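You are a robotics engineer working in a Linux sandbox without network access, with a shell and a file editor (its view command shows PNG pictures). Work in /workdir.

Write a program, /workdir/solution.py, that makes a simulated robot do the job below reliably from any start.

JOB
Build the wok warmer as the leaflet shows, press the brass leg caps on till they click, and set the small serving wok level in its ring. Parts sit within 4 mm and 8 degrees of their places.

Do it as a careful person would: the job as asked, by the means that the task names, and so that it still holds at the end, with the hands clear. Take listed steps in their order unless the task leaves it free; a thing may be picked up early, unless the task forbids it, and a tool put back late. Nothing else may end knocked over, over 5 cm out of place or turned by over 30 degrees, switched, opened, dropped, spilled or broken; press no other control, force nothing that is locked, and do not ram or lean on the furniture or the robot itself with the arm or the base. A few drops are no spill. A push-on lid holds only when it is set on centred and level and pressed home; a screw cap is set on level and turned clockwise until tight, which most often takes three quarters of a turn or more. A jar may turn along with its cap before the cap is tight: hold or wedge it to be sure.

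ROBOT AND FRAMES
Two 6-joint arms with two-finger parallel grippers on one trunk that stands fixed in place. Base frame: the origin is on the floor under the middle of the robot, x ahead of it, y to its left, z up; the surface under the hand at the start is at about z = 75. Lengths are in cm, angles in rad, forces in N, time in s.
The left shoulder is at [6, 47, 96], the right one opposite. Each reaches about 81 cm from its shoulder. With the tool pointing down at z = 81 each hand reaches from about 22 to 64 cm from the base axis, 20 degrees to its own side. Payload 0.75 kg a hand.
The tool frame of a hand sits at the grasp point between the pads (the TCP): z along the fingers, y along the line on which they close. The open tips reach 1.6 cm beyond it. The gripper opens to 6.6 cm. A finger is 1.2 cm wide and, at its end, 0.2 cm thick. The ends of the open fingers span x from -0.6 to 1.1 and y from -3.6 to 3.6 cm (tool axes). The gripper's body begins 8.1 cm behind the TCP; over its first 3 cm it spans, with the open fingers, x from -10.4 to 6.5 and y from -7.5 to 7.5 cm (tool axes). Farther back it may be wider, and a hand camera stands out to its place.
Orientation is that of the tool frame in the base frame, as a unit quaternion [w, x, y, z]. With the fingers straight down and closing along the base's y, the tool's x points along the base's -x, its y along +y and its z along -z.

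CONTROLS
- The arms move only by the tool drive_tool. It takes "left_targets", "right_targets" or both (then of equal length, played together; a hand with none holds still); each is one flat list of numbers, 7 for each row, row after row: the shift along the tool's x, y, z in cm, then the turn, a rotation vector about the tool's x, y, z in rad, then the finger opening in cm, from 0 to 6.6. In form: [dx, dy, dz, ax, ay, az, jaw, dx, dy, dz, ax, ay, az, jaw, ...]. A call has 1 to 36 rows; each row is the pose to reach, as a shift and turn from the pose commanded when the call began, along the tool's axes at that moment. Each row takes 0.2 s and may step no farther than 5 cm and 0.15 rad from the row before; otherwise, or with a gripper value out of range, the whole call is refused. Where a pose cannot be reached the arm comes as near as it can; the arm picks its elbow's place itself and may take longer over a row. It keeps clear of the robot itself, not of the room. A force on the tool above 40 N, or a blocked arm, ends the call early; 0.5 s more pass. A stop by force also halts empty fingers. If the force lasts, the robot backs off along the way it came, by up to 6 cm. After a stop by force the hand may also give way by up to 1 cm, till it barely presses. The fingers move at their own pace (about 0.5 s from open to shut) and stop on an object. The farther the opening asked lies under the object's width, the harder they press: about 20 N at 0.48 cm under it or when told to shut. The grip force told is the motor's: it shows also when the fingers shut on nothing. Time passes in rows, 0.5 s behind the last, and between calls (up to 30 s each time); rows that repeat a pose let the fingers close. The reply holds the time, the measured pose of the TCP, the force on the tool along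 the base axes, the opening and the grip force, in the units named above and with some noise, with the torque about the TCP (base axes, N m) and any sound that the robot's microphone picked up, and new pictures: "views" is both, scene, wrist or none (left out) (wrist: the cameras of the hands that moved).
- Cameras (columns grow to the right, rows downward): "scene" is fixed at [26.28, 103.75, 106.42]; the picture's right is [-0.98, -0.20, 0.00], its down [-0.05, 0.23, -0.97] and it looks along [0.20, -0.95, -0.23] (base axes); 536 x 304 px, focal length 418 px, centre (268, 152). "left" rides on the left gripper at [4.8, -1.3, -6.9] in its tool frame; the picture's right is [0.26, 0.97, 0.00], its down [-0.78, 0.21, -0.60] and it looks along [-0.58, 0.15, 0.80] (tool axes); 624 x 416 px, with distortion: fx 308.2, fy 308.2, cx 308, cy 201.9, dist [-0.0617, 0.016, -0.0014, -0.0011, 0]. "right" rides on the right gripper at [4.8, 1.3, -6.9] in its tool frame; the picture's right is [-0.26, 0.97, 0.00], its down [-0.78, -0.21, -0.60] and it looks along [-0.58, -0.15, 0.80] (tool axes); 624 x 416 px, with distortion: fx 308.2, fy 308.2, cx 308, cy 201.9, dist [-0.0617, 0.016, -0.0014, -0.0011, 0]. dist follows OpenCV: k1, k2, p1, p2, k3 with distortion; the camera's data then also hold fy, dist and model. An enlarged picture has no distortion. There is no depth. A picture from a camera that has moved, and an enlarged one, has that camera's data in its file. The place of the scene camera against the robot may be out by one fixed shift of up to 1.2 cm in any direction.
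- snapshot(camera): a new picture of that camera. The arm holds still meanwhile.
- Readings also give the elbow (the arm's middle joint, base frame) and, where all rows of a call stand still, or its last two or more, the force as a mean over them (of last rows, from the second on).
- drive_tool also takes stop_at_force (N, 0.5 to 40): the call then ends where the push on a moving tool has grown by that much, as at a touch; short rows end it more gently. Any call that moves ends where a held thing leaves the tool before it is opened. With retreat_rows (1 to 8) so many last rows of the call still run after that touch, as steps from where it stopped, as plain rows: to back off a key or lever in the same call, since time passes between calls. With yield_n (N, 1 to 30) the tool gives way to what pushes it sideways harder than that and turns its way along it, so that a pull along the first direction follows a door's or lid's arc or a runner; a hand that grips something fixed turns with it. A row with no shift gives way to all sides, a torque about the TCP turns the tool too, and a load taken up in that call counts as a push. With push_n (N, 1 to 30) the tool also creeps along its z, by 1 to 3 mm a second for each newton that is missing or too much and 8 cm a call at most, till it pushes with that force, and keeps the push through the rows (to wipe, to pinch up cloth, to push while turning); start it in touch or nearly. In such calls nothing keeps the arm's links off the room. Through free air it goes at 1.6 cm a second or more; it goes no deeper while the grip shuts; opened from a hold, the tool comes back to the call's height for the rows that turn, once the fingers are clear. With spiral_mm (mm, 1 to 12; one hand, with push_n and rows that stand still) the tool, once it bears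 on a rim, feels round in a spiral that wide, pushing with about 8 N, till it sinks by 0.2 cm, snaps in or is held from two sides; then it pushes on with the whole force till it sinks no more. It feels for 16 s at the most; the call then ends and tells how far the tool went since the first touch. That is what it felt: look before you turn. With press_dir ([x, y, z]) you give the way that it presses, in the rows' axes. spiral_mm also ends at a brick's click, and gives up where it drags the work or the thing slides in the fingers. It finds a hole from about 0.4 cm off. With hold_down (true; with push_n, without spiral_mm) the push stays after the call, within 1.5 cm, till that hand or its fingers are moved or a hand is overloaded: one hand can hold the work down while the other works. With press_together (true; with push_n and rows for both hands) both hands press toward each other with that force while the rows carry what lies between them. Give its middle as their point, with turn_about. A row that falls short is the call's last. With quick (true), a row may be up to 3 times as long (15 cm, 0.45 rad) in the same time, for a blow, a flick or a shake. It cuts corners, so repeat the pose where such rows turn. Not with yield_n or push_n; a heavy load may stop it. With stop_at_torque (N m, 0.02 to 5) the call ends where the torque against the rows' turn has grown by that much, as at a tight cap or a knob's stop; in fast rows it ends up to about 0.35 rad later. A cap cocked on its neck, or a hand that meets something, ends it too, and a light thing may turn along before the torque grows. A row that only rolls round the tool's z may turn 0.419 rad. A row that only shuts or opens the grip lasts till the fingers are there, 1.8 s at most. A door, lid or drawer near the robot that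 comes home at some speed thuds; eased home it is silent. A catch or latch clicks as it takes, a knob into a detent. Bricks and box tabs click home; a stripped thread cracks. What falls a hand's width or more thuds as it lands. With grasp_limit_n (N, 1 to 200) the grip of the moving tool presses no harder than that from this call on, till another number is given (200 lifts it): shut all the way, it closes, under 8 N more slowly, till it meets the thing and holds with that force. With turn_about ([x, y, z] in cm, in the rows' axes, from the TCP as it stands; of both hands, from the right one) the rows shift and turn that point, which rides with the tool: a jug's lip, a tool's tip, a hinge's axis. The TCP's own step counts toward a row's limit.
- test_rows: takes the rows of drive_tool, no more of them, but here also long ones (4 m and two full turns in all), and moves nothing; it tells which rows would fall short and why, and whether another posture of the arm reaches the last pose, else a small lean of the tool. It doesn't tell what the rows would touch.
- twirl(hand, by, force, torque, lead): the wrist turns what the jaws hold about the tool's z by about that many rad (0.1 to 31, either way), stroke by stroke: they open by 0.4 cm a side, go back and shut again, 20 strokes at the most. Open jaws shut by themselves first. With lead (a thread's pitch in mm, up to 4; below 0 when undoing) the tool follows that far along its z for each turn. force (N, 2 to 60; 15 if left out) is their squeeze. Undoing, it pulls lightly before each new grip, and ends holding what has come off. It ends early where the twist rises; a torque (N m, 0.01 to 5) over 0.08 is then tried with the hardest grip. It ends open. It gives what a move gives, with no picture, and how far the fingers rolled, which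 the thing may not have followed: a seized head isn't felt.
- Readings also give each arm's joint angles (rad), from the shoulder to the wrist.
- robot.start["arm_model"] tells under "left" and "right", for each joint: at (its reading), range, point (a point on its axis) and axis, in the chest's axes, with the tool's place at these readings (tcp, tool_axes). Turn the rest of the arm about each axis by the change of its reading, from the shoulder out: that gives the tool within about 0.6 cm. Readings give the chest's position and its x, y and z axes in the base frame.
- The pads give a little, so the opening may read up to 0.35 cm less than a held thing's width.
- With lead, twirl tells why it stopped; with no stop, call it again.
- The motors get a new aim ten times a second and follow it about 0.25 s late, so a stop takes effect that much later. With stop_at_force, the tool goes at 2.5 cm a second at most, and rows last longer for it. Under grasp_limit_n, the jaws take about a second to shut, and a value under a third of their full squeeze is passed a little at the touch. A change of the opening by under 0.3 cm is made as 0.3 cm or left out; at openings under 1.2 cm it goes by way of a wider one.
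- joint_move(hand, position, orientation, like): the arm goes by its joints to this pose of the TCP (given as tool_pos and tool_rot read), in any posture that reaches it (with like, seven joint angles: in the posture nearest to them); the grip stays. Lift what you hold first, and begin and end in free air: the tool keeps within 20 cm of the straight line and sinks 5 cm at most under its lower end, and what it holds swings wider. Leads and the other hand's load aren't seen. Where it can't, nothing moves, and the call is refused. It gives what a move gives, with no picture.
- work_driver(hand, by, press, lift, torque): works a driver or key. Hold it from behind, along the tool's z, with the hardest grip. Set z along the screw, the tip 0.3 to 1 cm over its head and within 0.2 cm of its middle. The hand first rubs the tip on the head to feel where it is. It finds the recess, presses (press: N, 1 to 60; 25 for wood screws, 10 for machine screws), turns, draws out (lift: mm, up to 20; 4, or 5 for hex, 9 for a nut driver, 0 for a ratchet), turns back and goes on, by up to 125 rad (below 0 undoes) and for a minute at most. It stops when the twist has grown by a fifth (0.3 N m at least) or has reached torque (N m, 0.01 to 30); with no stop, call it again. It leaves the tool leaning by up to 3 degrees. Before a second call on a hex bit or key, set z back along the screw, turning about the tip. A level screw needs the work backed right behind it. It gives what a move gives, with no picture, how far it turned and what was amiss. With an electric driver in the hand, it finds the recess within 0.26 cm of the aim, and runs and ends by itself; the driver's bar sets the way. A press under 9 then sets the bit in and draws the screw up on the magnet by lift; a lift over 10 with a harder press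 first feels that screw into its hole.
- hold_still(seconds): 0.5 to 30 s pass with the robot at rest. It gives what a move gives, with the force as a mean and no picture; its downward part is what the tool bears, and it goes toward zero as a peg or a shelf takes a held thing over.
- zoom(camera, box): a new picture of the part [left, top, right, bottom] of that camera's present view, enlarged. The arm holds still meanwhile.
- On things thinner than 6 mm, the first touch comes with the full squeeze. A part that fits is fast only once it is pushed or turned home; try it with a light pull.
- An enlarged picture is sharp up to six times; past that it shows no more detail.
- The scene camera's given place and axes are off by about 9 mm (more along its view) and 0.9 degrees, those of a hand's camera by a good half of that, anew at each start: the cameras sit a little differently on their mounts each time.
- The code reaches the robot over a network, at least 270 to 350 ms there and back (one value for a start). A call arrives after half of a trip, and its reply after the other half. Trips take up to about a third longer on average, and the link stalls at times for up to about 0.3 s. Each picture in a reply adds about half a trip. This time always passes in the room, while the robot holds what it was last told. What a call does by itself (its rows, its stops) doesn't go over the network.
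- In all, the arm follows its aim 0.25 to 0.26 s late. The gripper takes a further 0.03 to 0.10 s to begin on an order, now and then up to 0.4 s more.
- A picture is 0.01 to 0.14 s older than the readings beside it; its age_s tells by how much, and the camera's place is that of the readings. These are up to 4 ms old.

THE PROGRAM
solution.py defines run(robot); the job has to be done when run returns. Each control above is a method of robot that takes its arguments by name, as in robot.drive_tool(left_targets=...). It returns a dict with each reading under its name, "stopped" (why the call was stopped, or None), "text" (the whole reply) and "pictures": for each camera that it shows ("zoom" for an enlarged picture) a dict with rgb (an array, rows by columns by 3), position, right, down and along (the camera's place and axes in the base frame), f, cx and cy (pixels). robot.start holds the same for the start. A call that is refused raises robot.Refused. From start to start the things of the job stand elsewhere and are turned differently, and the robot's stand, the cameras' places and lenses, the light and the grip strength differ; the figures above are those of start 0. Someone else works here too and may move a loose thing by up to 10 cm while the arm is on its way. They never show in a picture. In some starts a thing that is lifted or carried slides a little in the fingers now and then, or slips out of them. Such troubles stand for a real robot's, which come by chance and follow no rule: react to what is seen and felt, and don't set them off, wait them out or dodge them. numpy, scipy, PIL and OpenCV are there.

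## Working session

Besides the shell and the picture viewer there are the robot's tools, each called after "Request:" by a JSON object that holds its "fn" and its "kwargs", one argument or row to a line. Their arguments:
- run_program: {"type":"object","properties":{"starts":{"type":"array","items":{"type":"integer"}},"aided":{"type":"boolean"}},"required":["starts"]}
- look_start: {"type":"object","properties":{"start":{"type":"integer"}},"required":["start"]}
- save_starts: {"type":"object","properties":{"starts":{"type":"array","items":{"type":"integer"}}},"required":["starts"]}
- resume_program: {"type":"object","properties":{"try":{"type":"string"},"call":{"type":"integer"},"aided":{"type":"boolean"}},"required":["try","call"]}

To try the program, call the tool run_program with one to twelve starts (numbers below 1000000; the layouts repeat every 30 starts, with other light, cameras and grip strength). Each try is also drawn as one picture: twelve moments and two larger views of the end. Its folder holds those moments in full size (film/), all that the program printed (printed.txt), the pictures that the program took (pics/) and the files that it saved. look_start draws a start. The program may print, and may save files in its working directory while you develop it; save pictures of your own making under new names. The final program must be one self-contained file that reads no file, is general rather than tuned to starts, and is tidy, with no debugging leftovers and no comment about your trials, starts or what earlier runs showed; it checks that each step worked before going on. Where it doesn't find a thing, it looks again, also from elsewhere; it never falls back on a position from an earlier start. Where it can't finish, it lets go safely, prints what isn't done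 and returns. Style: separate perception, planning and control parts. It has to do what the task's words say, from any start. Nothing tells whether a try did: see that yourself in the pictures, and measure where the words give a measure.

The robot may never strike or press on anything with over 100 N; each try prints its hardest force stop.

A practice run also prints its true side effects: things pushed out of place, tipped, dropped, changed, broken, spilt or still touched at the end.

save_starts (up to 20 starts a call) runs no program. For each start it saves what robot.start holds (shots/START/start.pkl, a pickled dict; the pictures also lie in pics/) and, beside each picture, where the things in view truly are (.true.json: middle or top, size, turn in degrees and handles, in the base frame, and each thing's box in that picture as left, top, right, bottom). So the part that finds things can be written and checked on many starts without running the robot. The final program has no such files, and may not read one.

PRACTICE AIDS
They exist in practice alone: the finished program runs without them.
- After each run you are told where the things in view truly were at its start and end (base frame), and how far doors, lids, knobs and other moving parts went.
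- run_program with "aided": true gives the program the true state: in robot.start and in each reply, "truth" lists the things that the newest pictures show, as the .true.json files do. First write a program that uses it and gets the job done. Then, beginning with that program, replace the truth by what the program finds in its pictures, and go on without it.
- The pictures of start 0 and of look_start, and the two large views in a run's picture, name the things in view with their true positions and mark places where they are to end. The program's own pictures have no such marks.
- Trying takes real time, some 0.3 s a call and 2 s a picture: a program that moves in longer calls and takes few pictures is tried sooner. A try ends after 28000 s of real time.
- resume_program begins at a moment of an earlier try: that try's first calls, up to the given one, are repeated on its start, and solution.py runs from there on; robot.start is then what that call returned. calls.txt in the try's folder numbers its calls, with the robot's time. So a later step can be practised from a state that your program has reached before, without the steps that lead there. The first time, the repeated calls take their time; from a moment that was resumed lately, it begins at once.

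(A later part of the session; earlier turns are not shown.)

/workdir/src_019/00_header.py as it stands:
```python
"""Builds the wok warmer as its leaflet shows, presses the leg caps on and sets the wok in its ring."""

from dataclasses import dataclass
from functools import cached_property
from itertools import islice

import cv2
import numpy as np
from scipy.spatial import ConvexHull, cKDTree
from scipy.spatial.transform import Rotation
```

```bash
cd /workdir; wc -l src/*.py; cat src/00_header.py src/10_geometry.py src/20_kinematics.py src/30_solids.py
```

```text
    11 src/00_header.py
   154 src/10_geometry.py
   115 src/20_kinematics.py
   123 src/30_solids.py
   260 src/40_shapes.py
   186 src/50_vision.py
    37 src/52_search.py
   148 src/55_calibration.py
   177 src/60_control.py
   243 src/70_world.py
   103 src/72_grips.py
   192 src/74_planner.py
   195 src/75_scout.py
   135 src/76_inspector.py
   256 src/80_worker.py
   141 src/90_job.py
  2476 total
"""Builds the wok warmer as its leaflet shows, presses the leg caps on and sets the wok in its ring."""

from contextlib import suppress
from dataclasses import dataclass
from functools import cached_property
from itertools import islice

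import cv2
import numpy as np
from scipy.spatial import ConvexHull, cKDTree
from scipy.spatial.transform import Rotation
# ----------------------------------------------------------------------------
# Geometry: poses are 4 x 4 matrices, lengths in cm, angles in rad
# ----------------------------------------------------------------------------

UP = np.array([0.0, 0.0, 1.0])


def unit(v):
    v = np.asarray(v, float)
    return v / (np.linalg.norm(v, axis=-1, keepdims=True) + 1e-12)


def wrap(angle, period=2 * np.pi):
    return (angle + period / 2) % period - period / 2


def heading(angle):
    return np.array([np.cos(angle), np.sin(angle), 0.0])


def azimuth(v):
    return np.arctan2(v[1], v[0])


def angle_between(a, b):
    return np.arccos(np.clip(unit(a) @ unit(b), -1, 1))


def pose(position=(0, 0, 0), rotation=None):
    T = np.eye(4)
    T[:3, 3] = position
    if rotation is not None:
        T[:3, :3] = rotation
    return T


def shift(x=0.0, y=0.0, z=0.0):
    return pose((x, y, z))


def turn(vector):
    return pose(rotation=cv2.Rodrigues(np.asarray(vector, float))[0])


def turn_x(a):
    c, s = np.cos(a), np.sin(a)
    return np.array([[1, 0, 0, 0], [0, c, -s, 0], [0, s, c, 0], [0, 0, 0, 1.0]])


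def turn_y(a):
    c, s = np.cos(a), np.sin(a)
    return np.array([[c, 0, s, 0], [0, 1, 0, 0], [-s, 0, c, 0], [0, 0, 0, 1.0]])


def turn_z(a):
    c, s = np.cos(a), np.sin(a)
    return np.array([[c, -s, 0, 0], [s, c, 0, 0], [0, 0, 1, 0], [0, 0, 0, 1.0]])


def rotation_vector(T):
    return Rotation.from_matrix(T[:3, :3]).as_rotvec()


def inverse(T):
    return pose(-T[:3, :3].T @ T[:3, 3], T[:3, :3].T)


def apply(T, points):
    """The points moved by a pose, or by each of an array of poses."""
    return np.asarray(points) @ np.swapaxes(T[..., :3, :3], -1, -2) + (T[:3, 3] if T.ndim == 2 else T[..., None, :3, 3])


def twisted(T, twist):
    """T shifted by twist[:3] and turned about its own origin by twist[3:], in base axes."""
    return pose(T[:3, 3] + twist[:3], turn(twist[3:])[:3, :3] @ T[:3, :3])


def difference(T, origin):
    """The twist that takes `origin` to T."""
    return np.r_[T[:3, 3] - origin[:3, 3], rotation_vector(T @ inverse(origin))]


def level_distance(a, b):
    return np.linalg.norm(np.asarray(a)[..., :2] - np.asarray(b)[..., :2], axis=-1)


def turns_about_z(count):
    return np.array([turn_z(2 * np.pi * k / count) for k in range(count)])


def raised(T, height):
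    return shift(z=height) @ T


def frame(position, z_axis, x_hint=(1.0, 0.0, 0.0)):
    """The pose with this z axis whose x axis lies nearest to the hint."""
    z = unit(z_axis)
    y = np.cross(z, x_hint)
    y = unit(y if np.linalg.norm(y) > 1e-6 else np.cross(z, (0.0, 1.0, 0.0)))
    return pose(position, np.stack([np.cross(y, z), y, z], 1))


def tilt_of(T):
    return angle_between(T[:3, 2], UP)


def yaw_of(T):
    return azimuth(T[:3, 0])


def tool_pose(position, facing, pitch=0.0):
    """A hand that points down, its camera looking toward `facing`, its tips swung ahead by `pitch`."""
    return pose(position) @ turn_z(facing) @ turn_y(np.pi - pitch)


def transfer(origin, point):
    """The matrix that restates a twist about `origin` as one about `point`."""
    A = np.eye(6)
    A[:3, 3:] = np.cross(np.eye(3), np.asarray(point) - origin).T
    return A


def freedom(shifts, turns, axes=np.eye(4), pivot=None, origin=None):
    """Six twists of one standard deviation each, along and about `axes`; the turns go about `pivot`."""
    A = np.kron(np.eye(2), axes[:3, :3]) * np.r_[np.broadcast_to(shifts, 3), np.broadcast_to(turns, 3)]
    return A if pivot is None else transfer(pivot, origin) @ A


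def circle(radius, count, centre=(0.0, 0.0, 0.0)):
    """Points of a level circle, with their tangents and outward normals."""
    angles = (np.arange(count) + 0.5) * 2 * np.pi / count
    outward = np.stack([np.cos(angles), np.sin(angles), 0 * angles], 1)
    return centre + radius * outward, np.cross(UP, outward), outward


def segment(a, b, count):
    """Points of a straight line, with their tangents."""
    a, b = np.asarray(a, float), np.asarray(b, float)
    return a + (b - a) * ((np.arange(count) + 0.5) / count)[:, None], np.tile(unit(b - a), (count, 1))


def grid(*axes):
    return np.stack(np.meshgrid(*axes, indexing="ij"), -1).reshape(-1, len(axes)).astype(float)


def thinned(points, count):
    return points[::len(points) // count + 1]


def straight(A, B, step=1.5):
    """Poses from A (left out) to B along a line."""
    twist = difference(B, A)
    count = int(np.ceil(max(np.linalg.norm(twist[:3]) / step, np.linalg.norm(twist[3:]) / 0.08, 1e-6)))
    return np.array([twisted(A, twist * (k + 1) / count) for k in range(count)])
# ----------------------------------------------------------------------------
# Kinematics of one arm, and its calibration
# ----------------------------------------------------------------------------

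class Kinematics:
    """Nominal chain of an arm plus the errors found by calibration.

    `errors` holds six joint offsets, a twist of the camera on the hand and a
    twist of the whole arm about the middle of the work area.
    """

    UPPER, ELBOW_OFFSET, FOREARM, HAND = 30.0, 5.955, 30.0, 19.97
    WORK_CENTRE = np.array([42.0, 0.0, 78.0])
    ERROR_SPREAD = np.array([0.02, 0.015, 0.015, 0.05, 0.04, 0.04,
                             0.4, 0.4, 0.4, 0.012, 0.012, 0.012,
                             0.6, 0.6, 0.6, 0.006, 0.006, 0.006])

    def __init__(self, side, start):
        model = start["arm_model"][side]
        self.sign = 1 if side == "right" else -1
        self.shoulder = np.array(model["point"][1]) + np.round(start["chest position"])
        self.low, self.high = np.delete(np.array(model["range"]), 2, 0).T
        self.side = side
        self.given_mount = inverse(given_tool_pose(start, side)) @ given_camera_pose(start["pictures"][side])
        self.set_errors(np.zeros(18))

    def set_errors(self, errors):
        self.errors = np.array(errors, float)
        self.offsets = self.errors[:6]
        self.mount = twisted(self.given_mount, self.errors[6:12])
        centre = pose(self.WORK_CENTRE)
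        self.placing = twisted(centre, self.errors[12:]) @ inverse(centre)

    def links(self, q):
        """The nominal frames behind each of the six joints."""
        s = self.sign
        waist = pose(self.shoulder) @ turn_z(s * q[0])
        upper = waist @ turn_y(q[1])
        fore = upper @ shift(self.ELBOW_OFFSET, 0, self.UPPER) @ turn_y(q[2])
        rolled = fore @ shift(z=self.FOREARM) @ turn_z(s * q[3])
        bent = rolled @ turn_y(q[4])
        return waist, upper, fore, rolled, bent, bent @ turn_z(s * q[5])

    def forward(self, q):
        return self.links(q)[-1] @ shift(z=self.HAND)

    def jacobian(self, q, point):
        """Motion of a point of the hand and turn of the hand for each joint (6 x 6)."""
        links = self.links(q)
        axes = np.array([T[:3, 1] if k in (1, 2, 4) else self.sign * T[:3, 2] for k, T in enumerate(links)])
        origins = np.array([T[:3, 3] for T in links])
        return np.vstack([np.cross(axes, point - origins).T, axes.T])

    def backward(self, T):
        """Nominal joint angles (elbow up) for tool poses T (..., 4, 4); NaN beyond full stretch."""
        R = T[..., :3, :3]
        wrist = T[..., :3, 3] - self.HAND * R[..., 2] - self.shoulder
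        x, y, z = wrist[..., 0], wrist[..., 1], wrist[..., 2]
        upper, crank = np.hypot(self.UPPER, self.ELBOW_OFFSET), np.arctan2(self.ELBOW_OFFSET, self.UPPER)
        cosine = (x * x + y * y + z * z - upper ** 2 - self.FOREARM ** 2) / (2 * upper * self.FOREARM)
        bend = np.arccos(np.where(np.abs(cosine) < 1, cosine, np.nan))
        waist = np.arctan2(y, x)
        lean = (np.arctan2(np.hypot(x, y), z) - crank
                - np.arctan2(self.FOREARM * np.sin(bend), upper + self.FOREARM * np.cos(bend)))
        cw, sw, cf, sf = np.cos(waist), np.sin(waist), np.cos(lean + bend + crank), np.sin(lean + bend + crank)
        forearm_axes = np.stack([np.stack([cw * cf, sw * cf, -sf], -1), np.stack([-sw, cw, 0 * cw], -1),
                                 np.stack([cw * sf, sw * sf, cf], -1)], -2)
        M = forearm_axes @ R
        return np.stack([self.sign * waist, lean, bend + crank,
                         self.sign * np.arctan2(M[..., 1, 2], M[..., 0, 2]),
                         np.arccos(np.clip(M[..., 2, 2], -1, 1)),
                         self.sign * np.arctan2(M[..., 2, 1], -M[..., 2, 0])], -1)

    def tool(self, q):
        """Where the hand truly is at these joint readings."""
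        return self.placing @ self.forward(q + self.offsets)

    def camera(self, q):
        return self.tool(q) @ self.mount

    def joints(self, T):
        """The joint readings at which the hand truly is at T."""
        return self.backward(inverse(self.placing) @ T) - self.offsets

    def joints_of_reply(self, reply):
        """Joint readings, sharpened with the finer reading of the tool's pose."""
        q = np.delete(reply[self.side + "_joint angles"], 2)
        T = self.forward(q)
        weights = np.repeat([1 / 0.01, 1 / 0.0006], 3)
        A = np.vstack([self.jacobian(q, T[:3, 3]) * weights[:, None], np.eye(6) / 0.0007])
        b = np.r_[difference(given_tool_pose(reply, self.side), T) * weights, np.zeros(6)]
        return q + np.linalg.lstsq(A, b, rcond=None)[0]

    def error_jacobian(self, q, point):
        """Motion of a point that rides with the camera, and its turn, for each of the errors (6 x 18)."""
        tool_axes = np.kron(np.eye(2), self.tool(q)[:3, :3])
        return np.hstack([self.jacobian(q + self.offsets, apply(inverse(self.placing), point)),
                          transfer(self.camera(q)[:3, 3], point) @ tool_axes, transfer(self.WORK_CENTRE, point)])

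    def slack(self, T):
        """How far (rad) the poses T are from a joint's end or a singular posture; below 0 is out of reach."""
        q = self.joints(T)
        margins = np.concatenate([q - self.low, self.high - q, q[..., 2:3] - 0.3, q[..., 4:5] - 0.25,
                                  2.2 - np.abs(q[..., 3:4]), 1.45 - np.abs(q[..., :1]), 2.5 - q[..., 2:3]], -1)
        return np.nan_to_num(margins.min(-1), nan=-1.0)


def given_camera_pose(picture):
    u, _, v = np.linalg.svd(np.array([picture["right"], picture["down"], picture["along"]], float).T)
    return pose(picture["position"], u @ v)


def given_tool_pose(reply, side):
    w, x, y, z = reply[side + "_tool_rot"]
    return pose(reply[side + "_tool_pos"], Rotation.from_quat([x, y, z, w]).as_matrix())
# ----------------------------------------------------------------------------
# Solids: what can be touched, and what hides other things from a camera
# ----------------------------------------------------------------------------

class Hull:
    """The convex solid round some corners."""

    def __init__(self, corners):
        self.corners = np.asarray(corners, float)
        bevels = unit([d for d in grid(*[(-1, 0, 1)] * 3) if 0 < np.abs(d).sum() < 3])
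        normals = np.unique(np.vstack([ConvexHull(self.corners).equations[:, :3], bevels]).round(3) + 0.0, axis=0)
        self.normals, self.limits = normals, (self.corners @ normals.T).max(0)

    def distance(self, points):
        return (points @ self.normals.T - self.limits).max(-1)

    def hides(self, eye, points, margin=0.0):
        at_eye = self.normals @ eye - self.limits - margin
        at_points = points @ self.normals.T - self.limits - margin
        crossing = at_eye / (at_eye - at_points + 1e-12)
        enters = np.where(at_eye > 0, np.where(at_points < 0, crossing, 2.0), 0.0).max(-1)
        leaves = np.where((at_eye <= 0) & (at_points > 0), crossing, 1.0).min(-1)
        return enters < leaves

    def surface(self, spacing):
        low, high = self.corners.min(0), self.corners.max(0)
        points = grid(*[np.linspace(a, b, int((b - a) / spacing) + 2) for a, b in zip(low, high)])
        return points[np.abs(self.distance(points)) < 0.01]


def box(x, y, z):
    return Hull(grid(x, y, z))


class Lathe:
    """A solid turned about z from a closed profile of (radius, height), listed anticlockwise."""

    def __init__(self, *profile):
        self.starts = np.array(profile, float)
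        self.steps = np.roll(self.starts, -1, 0) - self.starts
        self.normals = unit(self.steps[:, ::-1] * (1, -1))

    def hides(self, eye, points, margin=0.0):
        rays = unit(eye - points)
        (r, z), (dr, dz) = self.starts.T, self.steps.T
        reach, slope = dz * r + dr * (points[:, 2:] - z), dr * rays[:, 2:]
        a = dz ** 2 * (rays[:, :2] ** 2).sum(1, keepdims=True) - slope ** 2
        b = dz ** 2 * (points[:, :2] * rays[:, :2]).sum(1, keepdims=True) - reach * slope
        c = dz ** 2 * (points[:, :2] ** 2).sum(1, keepdims=True) - reach ** 2
        root = np.sqrt(np.maximum(b * b - a * c, 0))
        t = np.stack([-b - root, -b + root]) / np.where(np.abs(a) < 1e-12, 1e-12, a)
        hits = points[:, None] + t[..., None] * rays[:, None]
        offsets = np.stack([np.hypot(hits[..., 0], hits[..., 1]), hits[..., 2]], -1) - self.starts
        along = (offsets * self.steps).sum(-1) / (self.steps ** 2).sum(-1)
        on_face = (np.abs((offsets * self.normals).sum(-1)) < 1e-3) & (along >= 0) & (along <= 1)
        return (on_face & (t > 0.04) & (t < np.linalg.norm(eye - points, axis=1)[:, None])).any((0, 2))

    def surface(self, spacing):
        rings = [start + step * k for start, step in zip(self.starts, self.steps)
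                 for k in np.linspace(0, 1, int(np.linalg.norm(step) / spacing) + 1, endpoint=False)]
        return np.vstack([circle(r, int(2 * np.pi * r / spacing) + 4, (0, 0, z))[0] for r, z in rings])

    def outline(self, eye, spacing):
        """Creases and contours as (points, tangents, outward normals, whether it is a contour)."""
        found = []
        for k, ((r, z), (dr, dz), after) in enumerate(zip(self.starts, self.steps, self.normals)):
            before = self.normals[k - 1]
            if r > 0:
                points, tangents, outward = circle(r, max(int(2 * np.pi * r / spacing), 14), (0, 0, z))
                first, second = (n[0] * outward + n[1] * UP for n in (before, after))
                front = [((eye - points) * n).sum(1) > 0 for n in (first, second)]
                convex = before[0] * after[1] - before[1] * after[0] > 0
                contour = (front[0] != front[1]) & convex
                keep = contour | (front[0] & front[1] & (before @ after < 0.85))
                found.append([a[keep] for a in (points, tangents, unit(first + second), contour)])
            lever = after[0] * np.hypot(eye[0], eye[1])
            height = after @ (r, z - eye[2])
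            if abs(height) < abs(lever) and r + dr / 2 > 0 and after[0] > 0:
                count = int(np.hypot(dr, dz) / spacing) + 1
                for side in (-1, 1):
                    outward = heading(azimuth(eye) + side * np.arccos(height / lever))
                    ends = r * outward + z * UP, (r + dr) * outward + (z + dz) * UP
                    found.append([*segment(*ends, count), np.tile(after[0] * outward + after[1] * UP, (count, 1)),
                                  np.ones(count, bool)])
        points, tangents, normals, contour = (np.concatenate(a) for a in zip(*found))
        seen = ~self.hides(eye, points + 0.02 * normals)
        return points[seen], tangents[seen], normals[seen], contour[seen]


class Hand:
    """The gripper's shape in its tool frame. The middle of the fingertips is not quite on the tool's axis."""

    TIP_X, TIP_Z, WIDEST = 0.35, 1.63, 6.6
    FINGER = Hull(np.vstack([grid((-0.17, 0.87), (-0.07, 0.08), (TIP_Z,)), grid((-2.9, 2.0), (0.45, 2.2), (-3.3,)),
                             grid((-3.2, 3.0), (0.6, 2.7), (-4.8,)), grid((-2.2, 2.2), (0.6, 3.0), (-7.4,))]))
    BODY = (box((-2.2, 2.2), (-7.6, 7.6), (-9.9, -7.3)), box((-2.6, 2.6), (-2.6, 2.6), (-22.0, -9.9)),
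            box((-10.5, -2.0), (-3.2, 3.2), (-13.6, -9.4)))
    CAMERA = box((2.0, 6.7), (-2.6, 2.6), (-9.4, -6.9))
    MIRROR = np.diag([1.0, -1.0, 1.0, 1.0])

    @classmethod
    def fingers(cls, opening):
        return [(side @ shift(y=opening / 2), cls.FINGER) for side in (np.eye(4), cls.MIRROR)]

    @classmethod
    def solids(cls, opening):
        return cls.fingers(opening) + [(np.eye(4), hull) for hull in (*cls.BODY, cls.CAMERA)]

    @classmethod
    def corners(cls, opening):
        return np.vstack([apply(place, hull.corners) for place, hull in cls.solids(opening)])


def moved(T, solids):
    return [(T @ place, solid) for place, solid in solids]


def hidden(solids, eye, points, margin=0.0):
    result = np.zeros(len(points), bool)
    for place, solid in solids:
        back = inverse(place)
        result |= solid.hides(apply(back, eye), apply(back, points), margin)
    return result
```

```bash
cd /workdir; cat src/40_shapes.py src/70_world.py src/72_grips.py
```

```text
# ----------------------------------------------------------------------------
# The parts' shapes. Each has its origin in the middle of its underside, z up
# ----------------------------------------------------------------------------

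# Directions in (log red, log green, log blue) in which a material differs from its surroundings.
ANY = np.zeros(3)
DARK = -np.ones(3) / 3
BRASS = np.array([0.8, 0.0, -0.8])
BLUE = np.array([-0.6, 0.0, 0.6])
GREEN = np.array([-1.0, 1.0, 0.0])
WOOD = np.array([1.0, 0.0, -1.0])


def edges(points, tangents, outward, tint):
    """Rows of 12 numbers: points of an edge, its direction, its outer side and the tint of its inner side."""
    return np.hstack([points, tangents, *(np.broadcast_to(a, points.shape) for a in (outward, tint))])


def moved_edges(T, rows):
    return edges(apply(T, rows[:, :3]), rows[:, 3:6] @ T[:3, :3].T, rows[:, 6:9] @ T[:3, :3].T, rows[:, 9:])


class Shape:
    """A rigid thing as cameras and hands meet it."""

    def __init__(self, name, solids, tint):
        self.name, self.solids, self.tint = name, solids, tint
        self.cloud = np.vstack([apply(place, solid.surface(0.45)) for place, solid in solids])
        self.height = self.cloud[:, 2].max()
        self.middle = np.array([0.0, 0.0, self.height / 2])
        self.size = np.linalg.norm(self.cloud - self.middle, axis=1).max()
        self.spacing = 0.1 + self.size / 25
        self.faint = 0.1 if tint.any() else 0.04  # a contrast that only half counts as an edge of it

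    def resting(self, turned):
        """The shape turned like this, lying on z = 0 with its middle over the origin."""
        middle = apply(turned, self.middle)
        return shift(-middle[0], -middle[1], -apply(turned, self.cloud)[:, 2].min()) @ turned

    def lying(self, count=12):
        return [self.resting(turn_z(2 * np.pi * k / count) @ turn_x(np.pi / 2)) for k in range(count)]

    def standing(self):
        return [np.eye(4)]

    def restings(self):
        """All ways in which it may come to rest."""
        return self.standing() + [self.resting(turn_x(np.pi))] + self.lying()

    def lookalikes(self):
        """Turns about its middle that are hard to tell apart from afar."""
        return [np.eye(4)]


class Turned(Shape):
    def __init__(self, name, tint, *profile):
        self.body = Lathe(*profile)
        self.radius = self.body.starts[:, 0].max()
        super().__init__(name, [(np.eye(4), self.body)], tint)

    def outline(self, eye):
        points, tangents, normals, contour = self.body.outline(eye, self.spacing)
        return edges(points, tangents, normals, contour[:, None] * self.tint)


class Cell(Turned):
    DOT = 0.825

    def outline(self, eye):
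        dot = edges(*circle(self.DOT, 16, (0, 0, self.height)), -BLUE)
        return np.vstack([super().outline(eye), dot[:len(dot) * int(eye[2] > self.height)]])


class Cap(Turned):
    def lookalikes(self):
        tilts = ((0, 1), (0.5, 6), (1.05, 9), (np.pi / 2, 12), (2.1, 9), (2.6, 6), (np.pi, 1))
        return [turned @ turn_x(tilt) for tilt, count in tilts for turned in turns_about_z(count)]


class Ring(Turned):
    HOLE = 0.435

    def standing(self):
        """Flat, or on battens."""
        return [shift(z=z) @ turn_z(a) for z in (0, 1.2) for a in np.arange(4) * np.pi / 8]

    restings = standing

    def lookalikes(self):
        return turns_about_z(32)[:8]

    def outline(self, eye):
        face = self.height if eye[2] > self.height else 0.0
        holes = [edges(*circle(self.HOLE, 14, (x, y, face)), ANY) for x, y in Base.SOCKETS]
        return np.vstack([super().outline(eye), *holes])


class Wok(Turned):
    """The handles lie along x."""

    HANDLE = np.array([[7.75, -2.3, 4.77], [10.2, -2.1, 5.85], [11.0, -1.4, 5.87],
                       [11.0, 1.4, 5.87], [10.2, 2.1, 5.85], [7.75, 2.3, 4.77]])
    RIVETS = grid((-7.72, 7.72), (-2.33, 2.33), (4.96,))
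    WIRE, RIVET = 0.18, 0.115

    def standing(self):
        return [turn_z(a) for a in np.arange(10) * np.pi / 10]

    restings = lookalikes = standing

    def outline(self, eye):
        found = []
        for side in (-1, 1):
            for a, b in zip(self.HANDLE[:-1] * (side, 1, 1), self.HANDLE[1:] * (side, 1, 1)):
                points, tangents = segment(a, b, int(np.linalg.norm(b - a) / 0.4))
                across = unit(np.cross(tangents, eye - points))
                found += [edges(points + s * self.WIRE * across, tangents, s * across, ANY) for s in (-1, 1)]
        wires = np.vstack(found)
        found = [super().outline(eye), wires[~self.body.hides(eye, wires[:, :3])]]
        for rivet in self.RIVETS[~self.body.hides(eye, self.RIVETS * (0.96, 0.96, 1))]:
            found.append(moved_edges(frame(rivet, eye - rivet), edges(*circle(self.RIVET, 12), -DARK)))
        return np.vstack(found)


class Plate(Shape):
    """It stands in the x-z plane."""

    HALF_WIDTH, HALF_THICK, HEIGHT, CORNER, HOLE = 3.5, 0.15, 5.6, 0.5, 0.28
    HOLES = grid((-2.0, 0.0, 2.0), (0.0,), (2.0, 3.6))

    def __init__(self):
        body = box((-self.HALF_WIDTH, self.HALF_WIDTH), (-self.HALF_THICK, self.HALF_THICK), (0, self.HEIGHT))
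        super().__init__("wind plate", [(np.eye(4), body)], GREEN)
        inner = np.array([self.HALF_WIDTH, 0, self.HEIGHT / 2]) - (self.CORNER, 0, self.CORNER)
        rounded = circle(1, 12)[0][:, [0, 2, 1]]
        anchors, outward = [np.sign(rounded) * inner], [rounded]
        for out, along in (((1, 0, 0), (0, 0, 1)), ((0, 0, 1), (1, 0, 0))):
            for side in (np.array(out), -np.array(out)):
                anchors.append(segment((side - along) * inner, (side + along) * inner, 18)[0])
                outward.append(np.tile(side, (18, 1)))
        self.outward = np.vstack(outward)
        self.border = self.middle + np.vstack(anchors) + self.CORNER * self.outward

    def restings(self):
        return self.lying(24)

    def outline(self, eye):
        face = np.array([0.0, np.copysign(1, eye[1]), 0.0])
        near, tangents = self.HALF_THICK * face, np.cross(self.outward, face)
        facing = ((eye - self.border) * self.outward).sum(1) > 0
        found = [edges(self.border - near, tangents, self.outward - face, GREEN)[facing],
                 edges(self.border + near, tangents, self.outward + face, ~facing[:, None] * GREEN)]
        for hole in self.HOLES:
            points, tangents, outward = (a[:, [0, 2, 1]] for a in circle(self.HOLE, 10))
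            sharp = (outward @ (eye - hole) > 0) & (unit(eye - hole) @ face > 0.6)
            found.append(edges(points + near + hole, tangents, outward, -GREEN)[sharp])
        return np.vstack(found)


class Base(Shape):
    """The slots lie toward +x, +y and -x; the side toward -y is open. The outline is the same on all four sides."""

    RADIUS, FLOOR, BEVELS = 9.8, 1.0, (0.215, 0.935)
    SOCKETS = grid((-5.5, 5.5), (-5.5, 5.5))
    SOCKET = (0.735, 1.12, FLOOR, 2.2)
    SEAT = (2.985, 3.27, FLOOR, 1.59)
    SIDES = turns_about_z(4) @ shift(5.8) @ turn_z(np.pi / 2)
    SLOTS, OPEN = SIDES[:3], 3
    SLOT_LENGTH, SLOT_MOUTH, SLOT_WIDTH, SLOT_TOP = 3.89, 0.35, 0.605, 2.05

    def __init__(self, detailed=True):
        disc = Lathe((0, 0), (self.RADIUS, 0), (self.RADIUS, self.FLOOR), (0, self.FLOOR))
        wall = box((-self.SLOT_LENGTH, self.SLOT_LENGTH), (self.SLOT_MOUTH, self.SLOT_WIDTH), (self.FLOOR, self.SLOT_TOP))
        solids = [(np.eye(4), disc), (np.eye(4), tube(*self.SEAT))]
        solids += [(shift(x, y), tube(*self.SOCKET)) for x, y in self.SOCKETS]
        solids += [(slot @ turn_z(a), wall) for slot in self.SLOTS for a in (0, np.pi)]
        super().__init__("base", solids, DARK)
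        found = []
        for centre, (inner, outer, _, top), count in [((0, 0), self.SEAT, 36)] + [(c, self.SOCKET, 14) for c in self.SOCKETS]:
            found += [edges(*circle(outer, count, (*centre, top)), -DARK), edges(*circle(inner, count, (*centre, top - 0.07)), DARK)]
        for slot in self.SIDES:
            for offset, tint in ((self.SLOT_WIDTH, -DARK), (self.SLOT_MOUTH, DARK)):
                for side in (-1, 1):
                    ends = apply(slot, [(x, side * offset, self.SLOT_TOP) for x in (-3.2, 3.2)])
                    found.append(edges(*segment(*ends, 8), side * slot[:3, 1], tint))
        self.details = np.vstack(found) if detailed else np.zeros((0, 12))

    def outline(self, eye):
        points, tangents, outward = circle(self.RADIUS, 100)
        points[:, 2] = np.where(((eye - points) * outward).sum(1) > 0, *self.BEVELS)
        return np.vstack([edges(points, tangents, outward, DARK), self.details])


class Board(Shape):
    """A wooden board with racks on it; its length lies along x."""

    THICKNESS, RACK_TOP = 0.9, 2.1

    def __init__(self, name, length, width, racks):
        self.half = np.array([length, width]) / 2
        super().__init__(name, [(np.eye(4), box((-length / 2, length / 2), (-width / 2, width / 2), (0, self.THICKNESS)))]
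                         + racks, WOOD)
        on_edge = (np.abs(self.cloud[:, :2]) > self.half - 0.01).any(1)
        self.cloud = self.cloud[self.cloud[:, 2] > self.THICKNESS + np.where(on_edge, -0.01, 0.01)]
        self.solids, self.faint = racks, 0.03

    def standing(self):
        return [turn_z(a) for a in np.linspace(-0.18, 0.18, 7)]

    def outline(self, eye):
        corners = np.array([(-1, -1, 0), (1, -1, 0), (1, 1, 0), (-1, 1, 0)]) * (*self.half, 0)
        found = []
        for a, b in zip(corners, np.roll(corners, -1, 0)):
            points, tangents = segment(a, b, 30)
            outward = np.cross(tangents[0], UP)
            found.append(edges(points + UP * self.THICKNESS * (outward @ (eye - a) < 0), tangents, outward, WOOD))
        return np.vstack(found)


class Assembly:
    """Shapes at fixed poses, as one shape for the cameras. Only the landmarks among them lend it their edges."""

    def __init__(self, members, landmarks):
        self.members, self.landmarks = members, landmarks

    def outline(self, eye):
        found = []
        for k, (place, shape) in enumerate(self.members):
            if shape in self.landmarks:
                rows = moved_edges(place, shape.outline(apply(inverse(place), eye)))
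                others = [solid for T, other in self.members[:k] + self.members[k + 1:] for solid in moved(T, other.solids)]
                found.append(rows[~hidden(others, eye, rows[:, :3])])
        return np.vstack(found)


def rack(half_length, half_width):
    return box((-half_length, half_length), (-half_width, half_width), (Board.THICKNESS, Board.RACK_TOP))


def tube(inner, outer, bottom, top):
    return Lathe((inner, bottom), (outer, bottom), (outer, top), (inner, top))


BASE = Base()
RIM = Base(detailed=False)
PLATE = Plate()
HOLDER = Turned("burner holder", ANY, (0, 0), (2.75, 0), (2.845, 0.1), (2.845, 2.6), (2.71, 2.6), (2.565, 2.4), (2.565, 0.3), (0, 0.3))
CELL = Cell("fuel cell", BLUE, (0, 0), (2.4, 0), (2.47, 0.1), (2.44, 3.4), (0, 3.4))
COLLAR = Turned("flame collar", BRASS, (2.72, 0), (2.84, 0), (2.84, 1.035), (2.69, 1.2), (0.99, 1.2), (0.99, 0.88), (2.57, 0.88), (2.57, 0.15))
LEG = Turned("leg", ANY, (0, 0), (0.58, 0), (0.7, 0.12), (0.7, 7.8), (0.35, 7.8), (0.35, 9.0), (0.175, 9.4), (0, 9.4))
CAP = Cap("leg cap", BRASS, (0.49, 0), (0.8, 0), (0.8, 1.09), (0.69, 1.26), (0.5, 1.36), (0, 1.39), (0, 1.1), (0.4, 1.1), (0.4, 0.15))
RING = Ring("wok ring", DARK, (5.2, 0), (8.9, 0), (8.9, 0.55), (5.2, 0.55))
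WOK = Wok("wok", ANY, (0, 0), (3.3, 0), (5.08, 0.8), (6.25, 1.8), (7.2, 3.0), (7.9, 4.2), (8.32, 5.39),
          (7.65, 4.3), (6.95, 3.15), (6.0, 2.0), (4.88, 1.03), (3.2, 0.28), (0, 0.28))

PLATE_RACKS = [shift(5, y, Board.THICKNESS) for y in (-7, 0, 7)]
LEG_RACKS = [shift(14, y, Board.THICKNESS) for y in (-9, -3, 3, 9)]
PARTS_BOARD = Board("parts board", 35, 27, [(shift(*T[:2, 3]), rack(4.0, 0.6)) for T in PLATE_RACKS]
                    + [(T, tube(0.78, 1.15, 0, Board.RACK_TOP - Board.THICKNESS)) for T in LEG_RACKS])
WOK_BOARD = Board("wok board", 39, 25, [(shift(-10, y), rack(8.9, 0.5)) for y in (-3.2, 3.2)])
# ----------------------------------------------------------------------------
# Planning: what is where, and paths that keep clear of it
# ----------------------------------------------------------------------------

@dataclass(eq=False)
class Thing:
    shape: Shape
    pose: np.ndarray
    mounted: bool = False
    studied: bool = False  # whether a close look has shown which way up it lies
    lost: bool = False  # whether it has turned out not to be at its pose

    @property
    def centre(self):
        return apply(self.pose, self.shape.middle)

    @property
    def cloud(self):
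        return apply(self.pose, self.shape.cloud)

    @property
    def solids(self):
        return moved(self.pose, self.shape.solids)


@dataclass
class Place:
    """Where a part may be set down, in the frame of the base if that is given. It first meets its counterpart `mouth` above that."""

    local: np.ndarray
    mouth: float = 0.0
    base: Thing = None

    @property
    def pose(self):
        return self.base.pose @ self.local if self.base else self.local


@dataclass
class Hold:
    """A thing in a hand."""

    arm: Arm
    thing: Thing
    in_hand: np.ndarray  # the thing's pose in the tool's frame
    origin: Place
    deliveries: int = 0  # how often the hand has set out with it

    def follow(self):
        self.thing.pose = self.arm.pose @ self.in_hand


class World:
    """The things found so far. Until the table has been surveyed, all below `unknown_top` counts as taken."""

    def __init__(self):
        self.things, self.boards = [], []
        self.base = self.hold = None
        self.clutter = np.zeros((0, 3))
        self.unknown_top = TABLE + 12.0
        self.front, self.back, self.right, self.left = 22.0, 74.0, -65.0, 65.0

    def all_of(self, shape):
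        return [thing for thing in self.things if thing.shape is shape]

    def loose(self, shape):
        return [thing for thing in self.all_of(shape) if not thing.mounted]

    def is_loaded(self, arm):
        return self.hold is not None and self.hold.arm is arm

    def forget_parts(self):
        self.things, self.boards, self.unknown_top = [self.base], [], TABLE + 12.0

    def contains(self, points):
        return ((points[:, :2] > (self.front - 1, self.right)) & (points[:, :2] < (self.back, self.left))).all(1)

    def place_base(self, T):
        """Moves the base, and all that is mounted on it."""
        if self.base is None:
            self.base = Thing(BASE, T, mounted=True)
            self.things.append(self.base)
        back, self.base.lost = np.linalg.inv(self.base.pose), False
        for thing in self.things:
            if thing.mounted:
                thing.pose = T @ back @ thing.pose

    def assembly(self):
        if self.base is None:
            return BASE
        return Assembly([(inverse(self.base.pose) @ thing.pose, thing.shape) for thing in self.things if thing.mounted], (BASE, LEG, RING))

    def fit_base(self, view, guess, twists):
        loose = [solid for thing in self.things if not thing.mounted for solid in thing.solids]
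        return fit_shape(self.assembly(), [view], guess, twists, loose)

    def floor(self, points, margin=0.0):
        heights = np.full(points.shape[:-1], TABLE)
        for board in self.boards:
            local = apply(inverse(board.pose), points)
            heights[(np.abs(local[..., :2]) < board.shape.half + margin).all(-1)] = TABLE + Board.THICKNESS
        if self.base:
            on_base = np.linalg.norm(points[..., :2] - self.base.pose[:2, 3], axis=-1) < Base.RADIUS + margin
            heights[on_base] = TABLE + Base.FLOOR
        return heights

    def solids(self, *left_out):
        return [solid for thing in self.things + self.boards if thing not in left_out for solid in thing.solids]

    def obstacles(self, *left_out):
        return Obstacles(self, [self.clutter] + [thing.cloud for thing in self.things + self.boards if thing not in left_out])


class Obstacles:
    """Distances from a hand, or from what it holds, to the things of the world as they lie now."""

    FAR = 2.5

    def __init__(self, world, clouds):
        self.world = world
        self.points = np.vstack([np.zeros((1, 3))] + clouds)
        self.tree = cKDTree(self.points)
        self.top = self.points[:, 2].max()

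    def over_floor(self, points):
        """From sets of points (..., n, 3) to the floor, to what leans at the back and to the robot's trunk."""
        floor = np.maximum(self.world.floor(points, 0.1), self.world.unknown_top)
        back = self.world.back + 0.25 * (points[..., 2] - TABLE) - points[..., 0]
        return np.minimum(np.minimum(points[..., 2] - floor, back), points[..., 0] - 14.0).min(-1)

    def gap(self, T, solids):
        """From solids that ride with the pose T to the nearest thing."""
        gap = self.FAR
        for place, hull in moved(T, solids):
            corners = apply(place, hull.corners)
            low, high = corners.min(0) - gap, corners.max(0) + gap
            if low[2] < self.top:
                near = self.points[((self.points > low) & (self.points < high)).all(1)]
                gap = hull.distance(apply(inverse(place), near)).min(initial=gap)
        return gap

    def hand(self, T, opening):
        return min(self.over_floor(apply(T, Hand.corners(opening))), self.gap(T, Hand.solids(opening)))

    def load(self, points):
        near = points[points[:, 2] < self.top + self.FAR]
        gap = self.tree.query(near, distance_upper_bound=self.FAR)[0].min(initial=self.FAR)
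        return min(self.over_floor(points), gap)


HAND_BALLS = np.array([(0, 0, -0.5, 4.2), (0, 4, -5, 3.6), (0, -4, -5, 3.6), (0, 5.5, -8.6, 3.2), (0, -5.5, -8.6, 3.2),
                       (4.6, 0, -8.2, 3.0), (-7, 0, -11.5, 4.6), (0, 0, -11, 4.0), (0, 0, -16, 4.5)])


def arm_balls(chain, q):
    """Balls (x, y, z, radius) that wrap an arm."""
    links = chain.links(q)
    shoulder, elbow, wrist = (links[k][:3, 3] for k in (1, 2, 3))
    return np.vstack([np.c_[apply(links[5] @ shift(z=chain.HAND), HAND_BALLS[:, :3]), HAND_BALLS[:, 3]],
                      np.c_[np.linspace(shoulder, elbow, 5), np.full(5, 6.5)],
                      np.c_[np.linspace(elbow, wrist, 6)[1:], np.full(5, 5.0)]])


def balls_gap(a, b):
    return (np.linalg.norm(a[:, None, :3] - b[:, :3], axis=-1) - a[:, None, 3] - b[:, 3]).min()


def view_pose(chain, target, distance, facing, pitch, pixel=(310, 115)):
    """The pose of a hand whose camera has the target at this distance and pixel."""
    T = tool_pose((0, 0, 0), facing, pitch)
    ray = unit([pixel[0] - 308, pixel[1] - 202, 308])
    return pose(target - apply(T @ chain.mount, ray * distance)) @ T


class Router:
    """Paths for one arm, with its load if it has one, past the things and the other arm."""

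    MARGIN = 1.2

    def __init__(self, world, arm):
        other, hold = arm.rig.other(arm), world.hold
        self.arm, self.chain, self.other, self.load = arm, arm.chain, arm_balls(other.chain, other.q), None
        if hold:
            hold.follow()
        if world.is_loaded(arm):
            self.obstacles, self.load = world.obstacles(hold.thing), apply(hold.in_hand, thinned(hold.thing.shape.cloud, 400))
        else:
            self.obstacles = world.obstacles()

    def clearance(self, q):
        T = self.chain.tool(q)
        gap = min(self.obstacles.hand(T, max(self.arm.opening, self.arm.jaw)), balls_gap(arm_balls(self.chain, q), self.other) - 1.5)
        return gap if self.load is None else min(gap, self.obstacles.load(apply(T, self.load)))

    def allows(self, T):
        return self.chain.slack(T) > 0.02 and self.clearance(self.chain.joints(T)) > self.MARGIN

    def doorway(self, T, way, least):
        """The nearest pose, at least so far from T along `way`, at which the hand is in the clear."""
        poses = np.array([pose(distance * way) @ T for distance in least + np.arange(9) * 1.5])
        poses = poses[:max(np.logical_and.accumulate(self.chain.slack(poses) > 0.02).sum(), 1)]
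        gaps = [min(self.clearance(q), self.MARGIN) for q in self.chain.joints(poses)]
        return poses[np.argmax(gaps)]

    def is_clear(self, a, b):
        """Whether the joints can go from a to b; close to the ends it may be as tight as they are."""
        count = int(3 * self.arm.rows_needed(a, b)) + 2
        steps = np.linspace(a, b, count + 1)
        ends = [(self.chain.tool(q)[:3, 3], self.clearance(q) - 0.15) for q in (a, b)]
        for k in sorted(range(1, count), key=lambda k: -(k & -k)):
            position = self.chain.tool(steps[k])[:3, 3]
            needed = min(self.MARGIN, *(gap + 0.1 * np.linalg.norm(position - end) for end, gap in ends))
            if self.clearance(steps[k]) < needed:
                return False
        return True

    def above(self, q, height):
        """Joints of a pose higher by `height`, drawn toward the shoulder as far as that needs."""
        T = self.chain.tool(q)
        inward = unit((self.chain.shoulder - T[:3, 3]) * (1, 1, 0))
        for drawn in (0, 2, 4, 7, 11):
            higher = pose(height * UP + drawn * inward) @ T
            if self.chain.slack(higher) > 0.02:
                return self.chain.joints(higher)
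        return q

    def route(self, goal):
        """Joint waypoints to the pose `goal`, or None."""
        a, b = self.arm.q, self.chain.joints(goal)
        for rise, fall in ((0, 0), (4, 0), (0, 4), (4, 4), (9, 4), (4, 9), (9, 9), (15, 9), (9, 15), (16, 16)):
            stops = [a] + [self.above(q, h) for q, h in ((a, rise), (b, fall)) if h] + [b]
            if all(self.is_clear(p, q) for p, q in zip(stops, stops[1:])):
                return stops[1:]
        home = self.chain.joints(rest_pose(self.chain))
        for rise, fall in ((0, 0), (6, 6), (14, 14)):
            stops = [a, self.above(a, rise), home, self.above(b, fall), b]
            if all(self.is_clear(p, q) for p, q in zip(stops, stops[1:])):
                return stops[1:]
        return None


def rest_pose(chain):
    return tool_pose((34, -chain.sign * 36, 103), chain.sign * 0.4, 0.2)
# ----------------------------------------------------------------------------
# Planning: ways to hold each part, and the choice among them
# ----------------------------------------------------------------------------

def pinch(pitch, bite):
    """A hand in the x-z plane whose pads meet at the origin, `bite` behind the tips."""
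    return turn_y(np.pi - pitch) @ shift(-Hand.TIP_X, 0, bite - Hand.TIP_Z)


class Grips:
    """Tool poses in a part's frame with their costs; each may be turned by any of the part's symmetries."""

    ROUGH = 5.0

    def __init__(self, width, opening, symmetries, choices):
        self.width, self.opening, self.symmetries = width, opening, symmetries
        self.release = min(width + 1.2, opening)
        self.poses, self.costs = (np.array(a) for a in zip(*choices))


def grips_across(shape, heights, bites, room, others=()):
    """Across a turned part; earlier heights and bites are the better ones."""
    pitches = np.radians(np.r_[0:60:10, 60:180:15])
    return Grips(2 * shape.radius, min(2 * shape.radius + room, Hand.WIDEST), turns_about_z(24),
                 [(shift(z=height) @ pinch(pitch, bite), 0.3 * i + 0.5 * j + 0.6 * min(pitch ** 2, 2))
                  for i, height in enumerate(heights) for j, bite in enumerate(bites) for pitch in np.r_[pitches, -pitches[1:]]]
                 + list(others))


def any_way(shape):
    """Rough grips, only good for shifting a small part that lies on its side."""
    return [(pose(shape.middle) @ turn_y(np.pi / 2) @ turn_z(a) @ pinch(pitch, bite), Grips.ROUGH + 2 - bite + abs(np.sin(2 * a)))
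            for a in np.arange(16) * np.pi / 8 for pitch in (0, 0.3, 0.6, 0.8) for bite in (0.45, 0.25)]


GRIPS = {
    HOLDER: grips_across(HOLDER, (1.7, 2.0, 1.3), (0.6,), 1.0),
    CELL: grips_across(CELL, (3.1, 3.3, 2.6, 1.7), (0.5,), 1.4),
    COLLAR: grips_across(COLLAR, (0.75, 0.9, 0.45), (0.5,), 1.0),
    LEG: grips_across(LEG, (6.6, 7.1, 6.0), (0.9, 0.3), 1.8),
    CAP: grips_across(CAP, (0.75, 0.9, 0.6), (0.5, 0.25), 1.5, any_way(CAP)),
    PLATE: Grips(2 * Plate.HALF_THICK, 2.0, turns_about_z(2),
                 [(shift(x, 0, 4.7) @ pinch(pitch, 0.9), 0.6 * abs(x) + 0.6 * pitch ** 2)
                  for x in (0, -1.2, 1.2, -2.4, 2.4) for pitch in np.radians(np.arange(-70, 71, 10))]),
    RING: Grips(3.66, 5.2, turns_about_z(4),
                [(turn_z(a) @ shift(7.07, 0, 0.3) @ turn_z(side * np.pi / 2) @ pinch(pitch, 0.9), 3 * a ** 2 + 2 * pitch ** 2)
                 for a in (0, -0.2, 0.2, -0.4, 0.4) for side in (-1, 1) for pitch in np.radians(np.arange(-45, 46, 15))]),
    WOK: Grips(0.3, 3.0, turns_about_z(2),
               [(turn_z(a) @ shift(7.75, 0, 4.27) @ turn_y(0.46) @ turn_z(side * np.pi / 2) @ pinch(pitch, 0.9), 4 * pitch ** 2)
                for a in np.radians(np.arange(40, 141, 10)) for side in (-1, 1) for pitch in (0, -0.3, 0.3, -0.6, 0.6)]),
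}
PRESSES = Grips(0.0, 0.0, turns_about_z(24),
                [(shift(z=CAP.height) @ turn_y(np.pi - pitch) @ shift(-Hand.TIP_X - 0.45 * np.sign(pitch), 0, -Hand.TIP_Z), 8 * pitch)
                 for pitch in np.radians(np.arange(0, 41, 10))])
SOCKET_GRIPS = Grips(2 * Base.SOCKET[1], 3.1, turns_about_z(1),
                     [(shift(x, y, Base.FLOOR + height) @ turn_z(azimuth((-x, -y)) + a) @ shift(-outward) @ pinch(pitch, 0.5),
                       5 * (height - 0.8) + 5 * outward + 0.3 * a ** 2)
                      for x, y in Base.SOCKETS for height in (0.8, 1.0, 1.2) for outward in (0, 0.2, 0.35)
                      for a in np.linspace(-0.8, 0.8, 9) for pitch in np.radians(np.arange(0, 51, 10))])


class Options:
    """What each grip costs an arm on a part at pose T. Clearances are worked out only when they matter."""

    BACK, LIFT, LEAST_GAP = 4.0, 3.0, 0.12

    def __init__(self, arm, grips, T, obstacles, opening):
        self.arm, self.obstacles, self.opening = arm, obstacles, opening
        self.tools = T @ grips.symmetries[None] @ grips.poses[:, None]
        slack = np.min([arm.chain.slack(tools) for tools in
                        (self.tools, self.tools @ shift(z=-self.BACK), raised(self.tools, self.LIFT))], 0)
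        q = arm.chain.joints(self.tools)
        self.costs = np.where(slack > 0.03, q[..., 3] ** 2 + 0.15 * q[..., 5] ** 2 + 0.15 / np.maximum(slack, 0.03), np.inf)
        within = np.isfinite(self.costs)
        self.costs[within] += np.where(obstacles.over_floor(apply(self.tools[within], Hand.corners(opening))) > self.LEAST_GAP, 0, np.inf)
        self.checked = np.zeros(self.costs.shape, bool)

    def best_tool(self, grip):
        return self.tools[grip, self.costs[grip].argmin()]

    def settled(self, grip):
        """Whether the cost of this grip is final; if not, it gets nearer to that."""
        key = grip, self.costs[grip].argmin()
        if self.checked[key]:
            return True
        gap, T = np.inf, self.tools[key]
        for passed in [T @ shift(z=-back) for back in (0, 1.5, self.BACK, 7)] + [raised(T, 1.5), raised(T, 4)]:
            if gap > self.LEAST_GAP:
                gap = min(gap, self.obstacles.hand(passed, self.opening))
        self.costs[key] += 0.25 / gap if gap > self.LEAST_GAP else np.inf
        self.checked[key] = True
        return False


def best_grip(costs, *ends):
    """The cheapest grip that serves at all the ends, and its cost; None if there is none."""
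    while True:
        totals = costs + sum(end.costs.min(1) for end in ends)
        grip = totals.argmin()
        if not np.isfinite(totals[grip]):
            return None, np.inf
        if all([end.settled(grip) for end in ends]):
            return grip, totals[grip]
```

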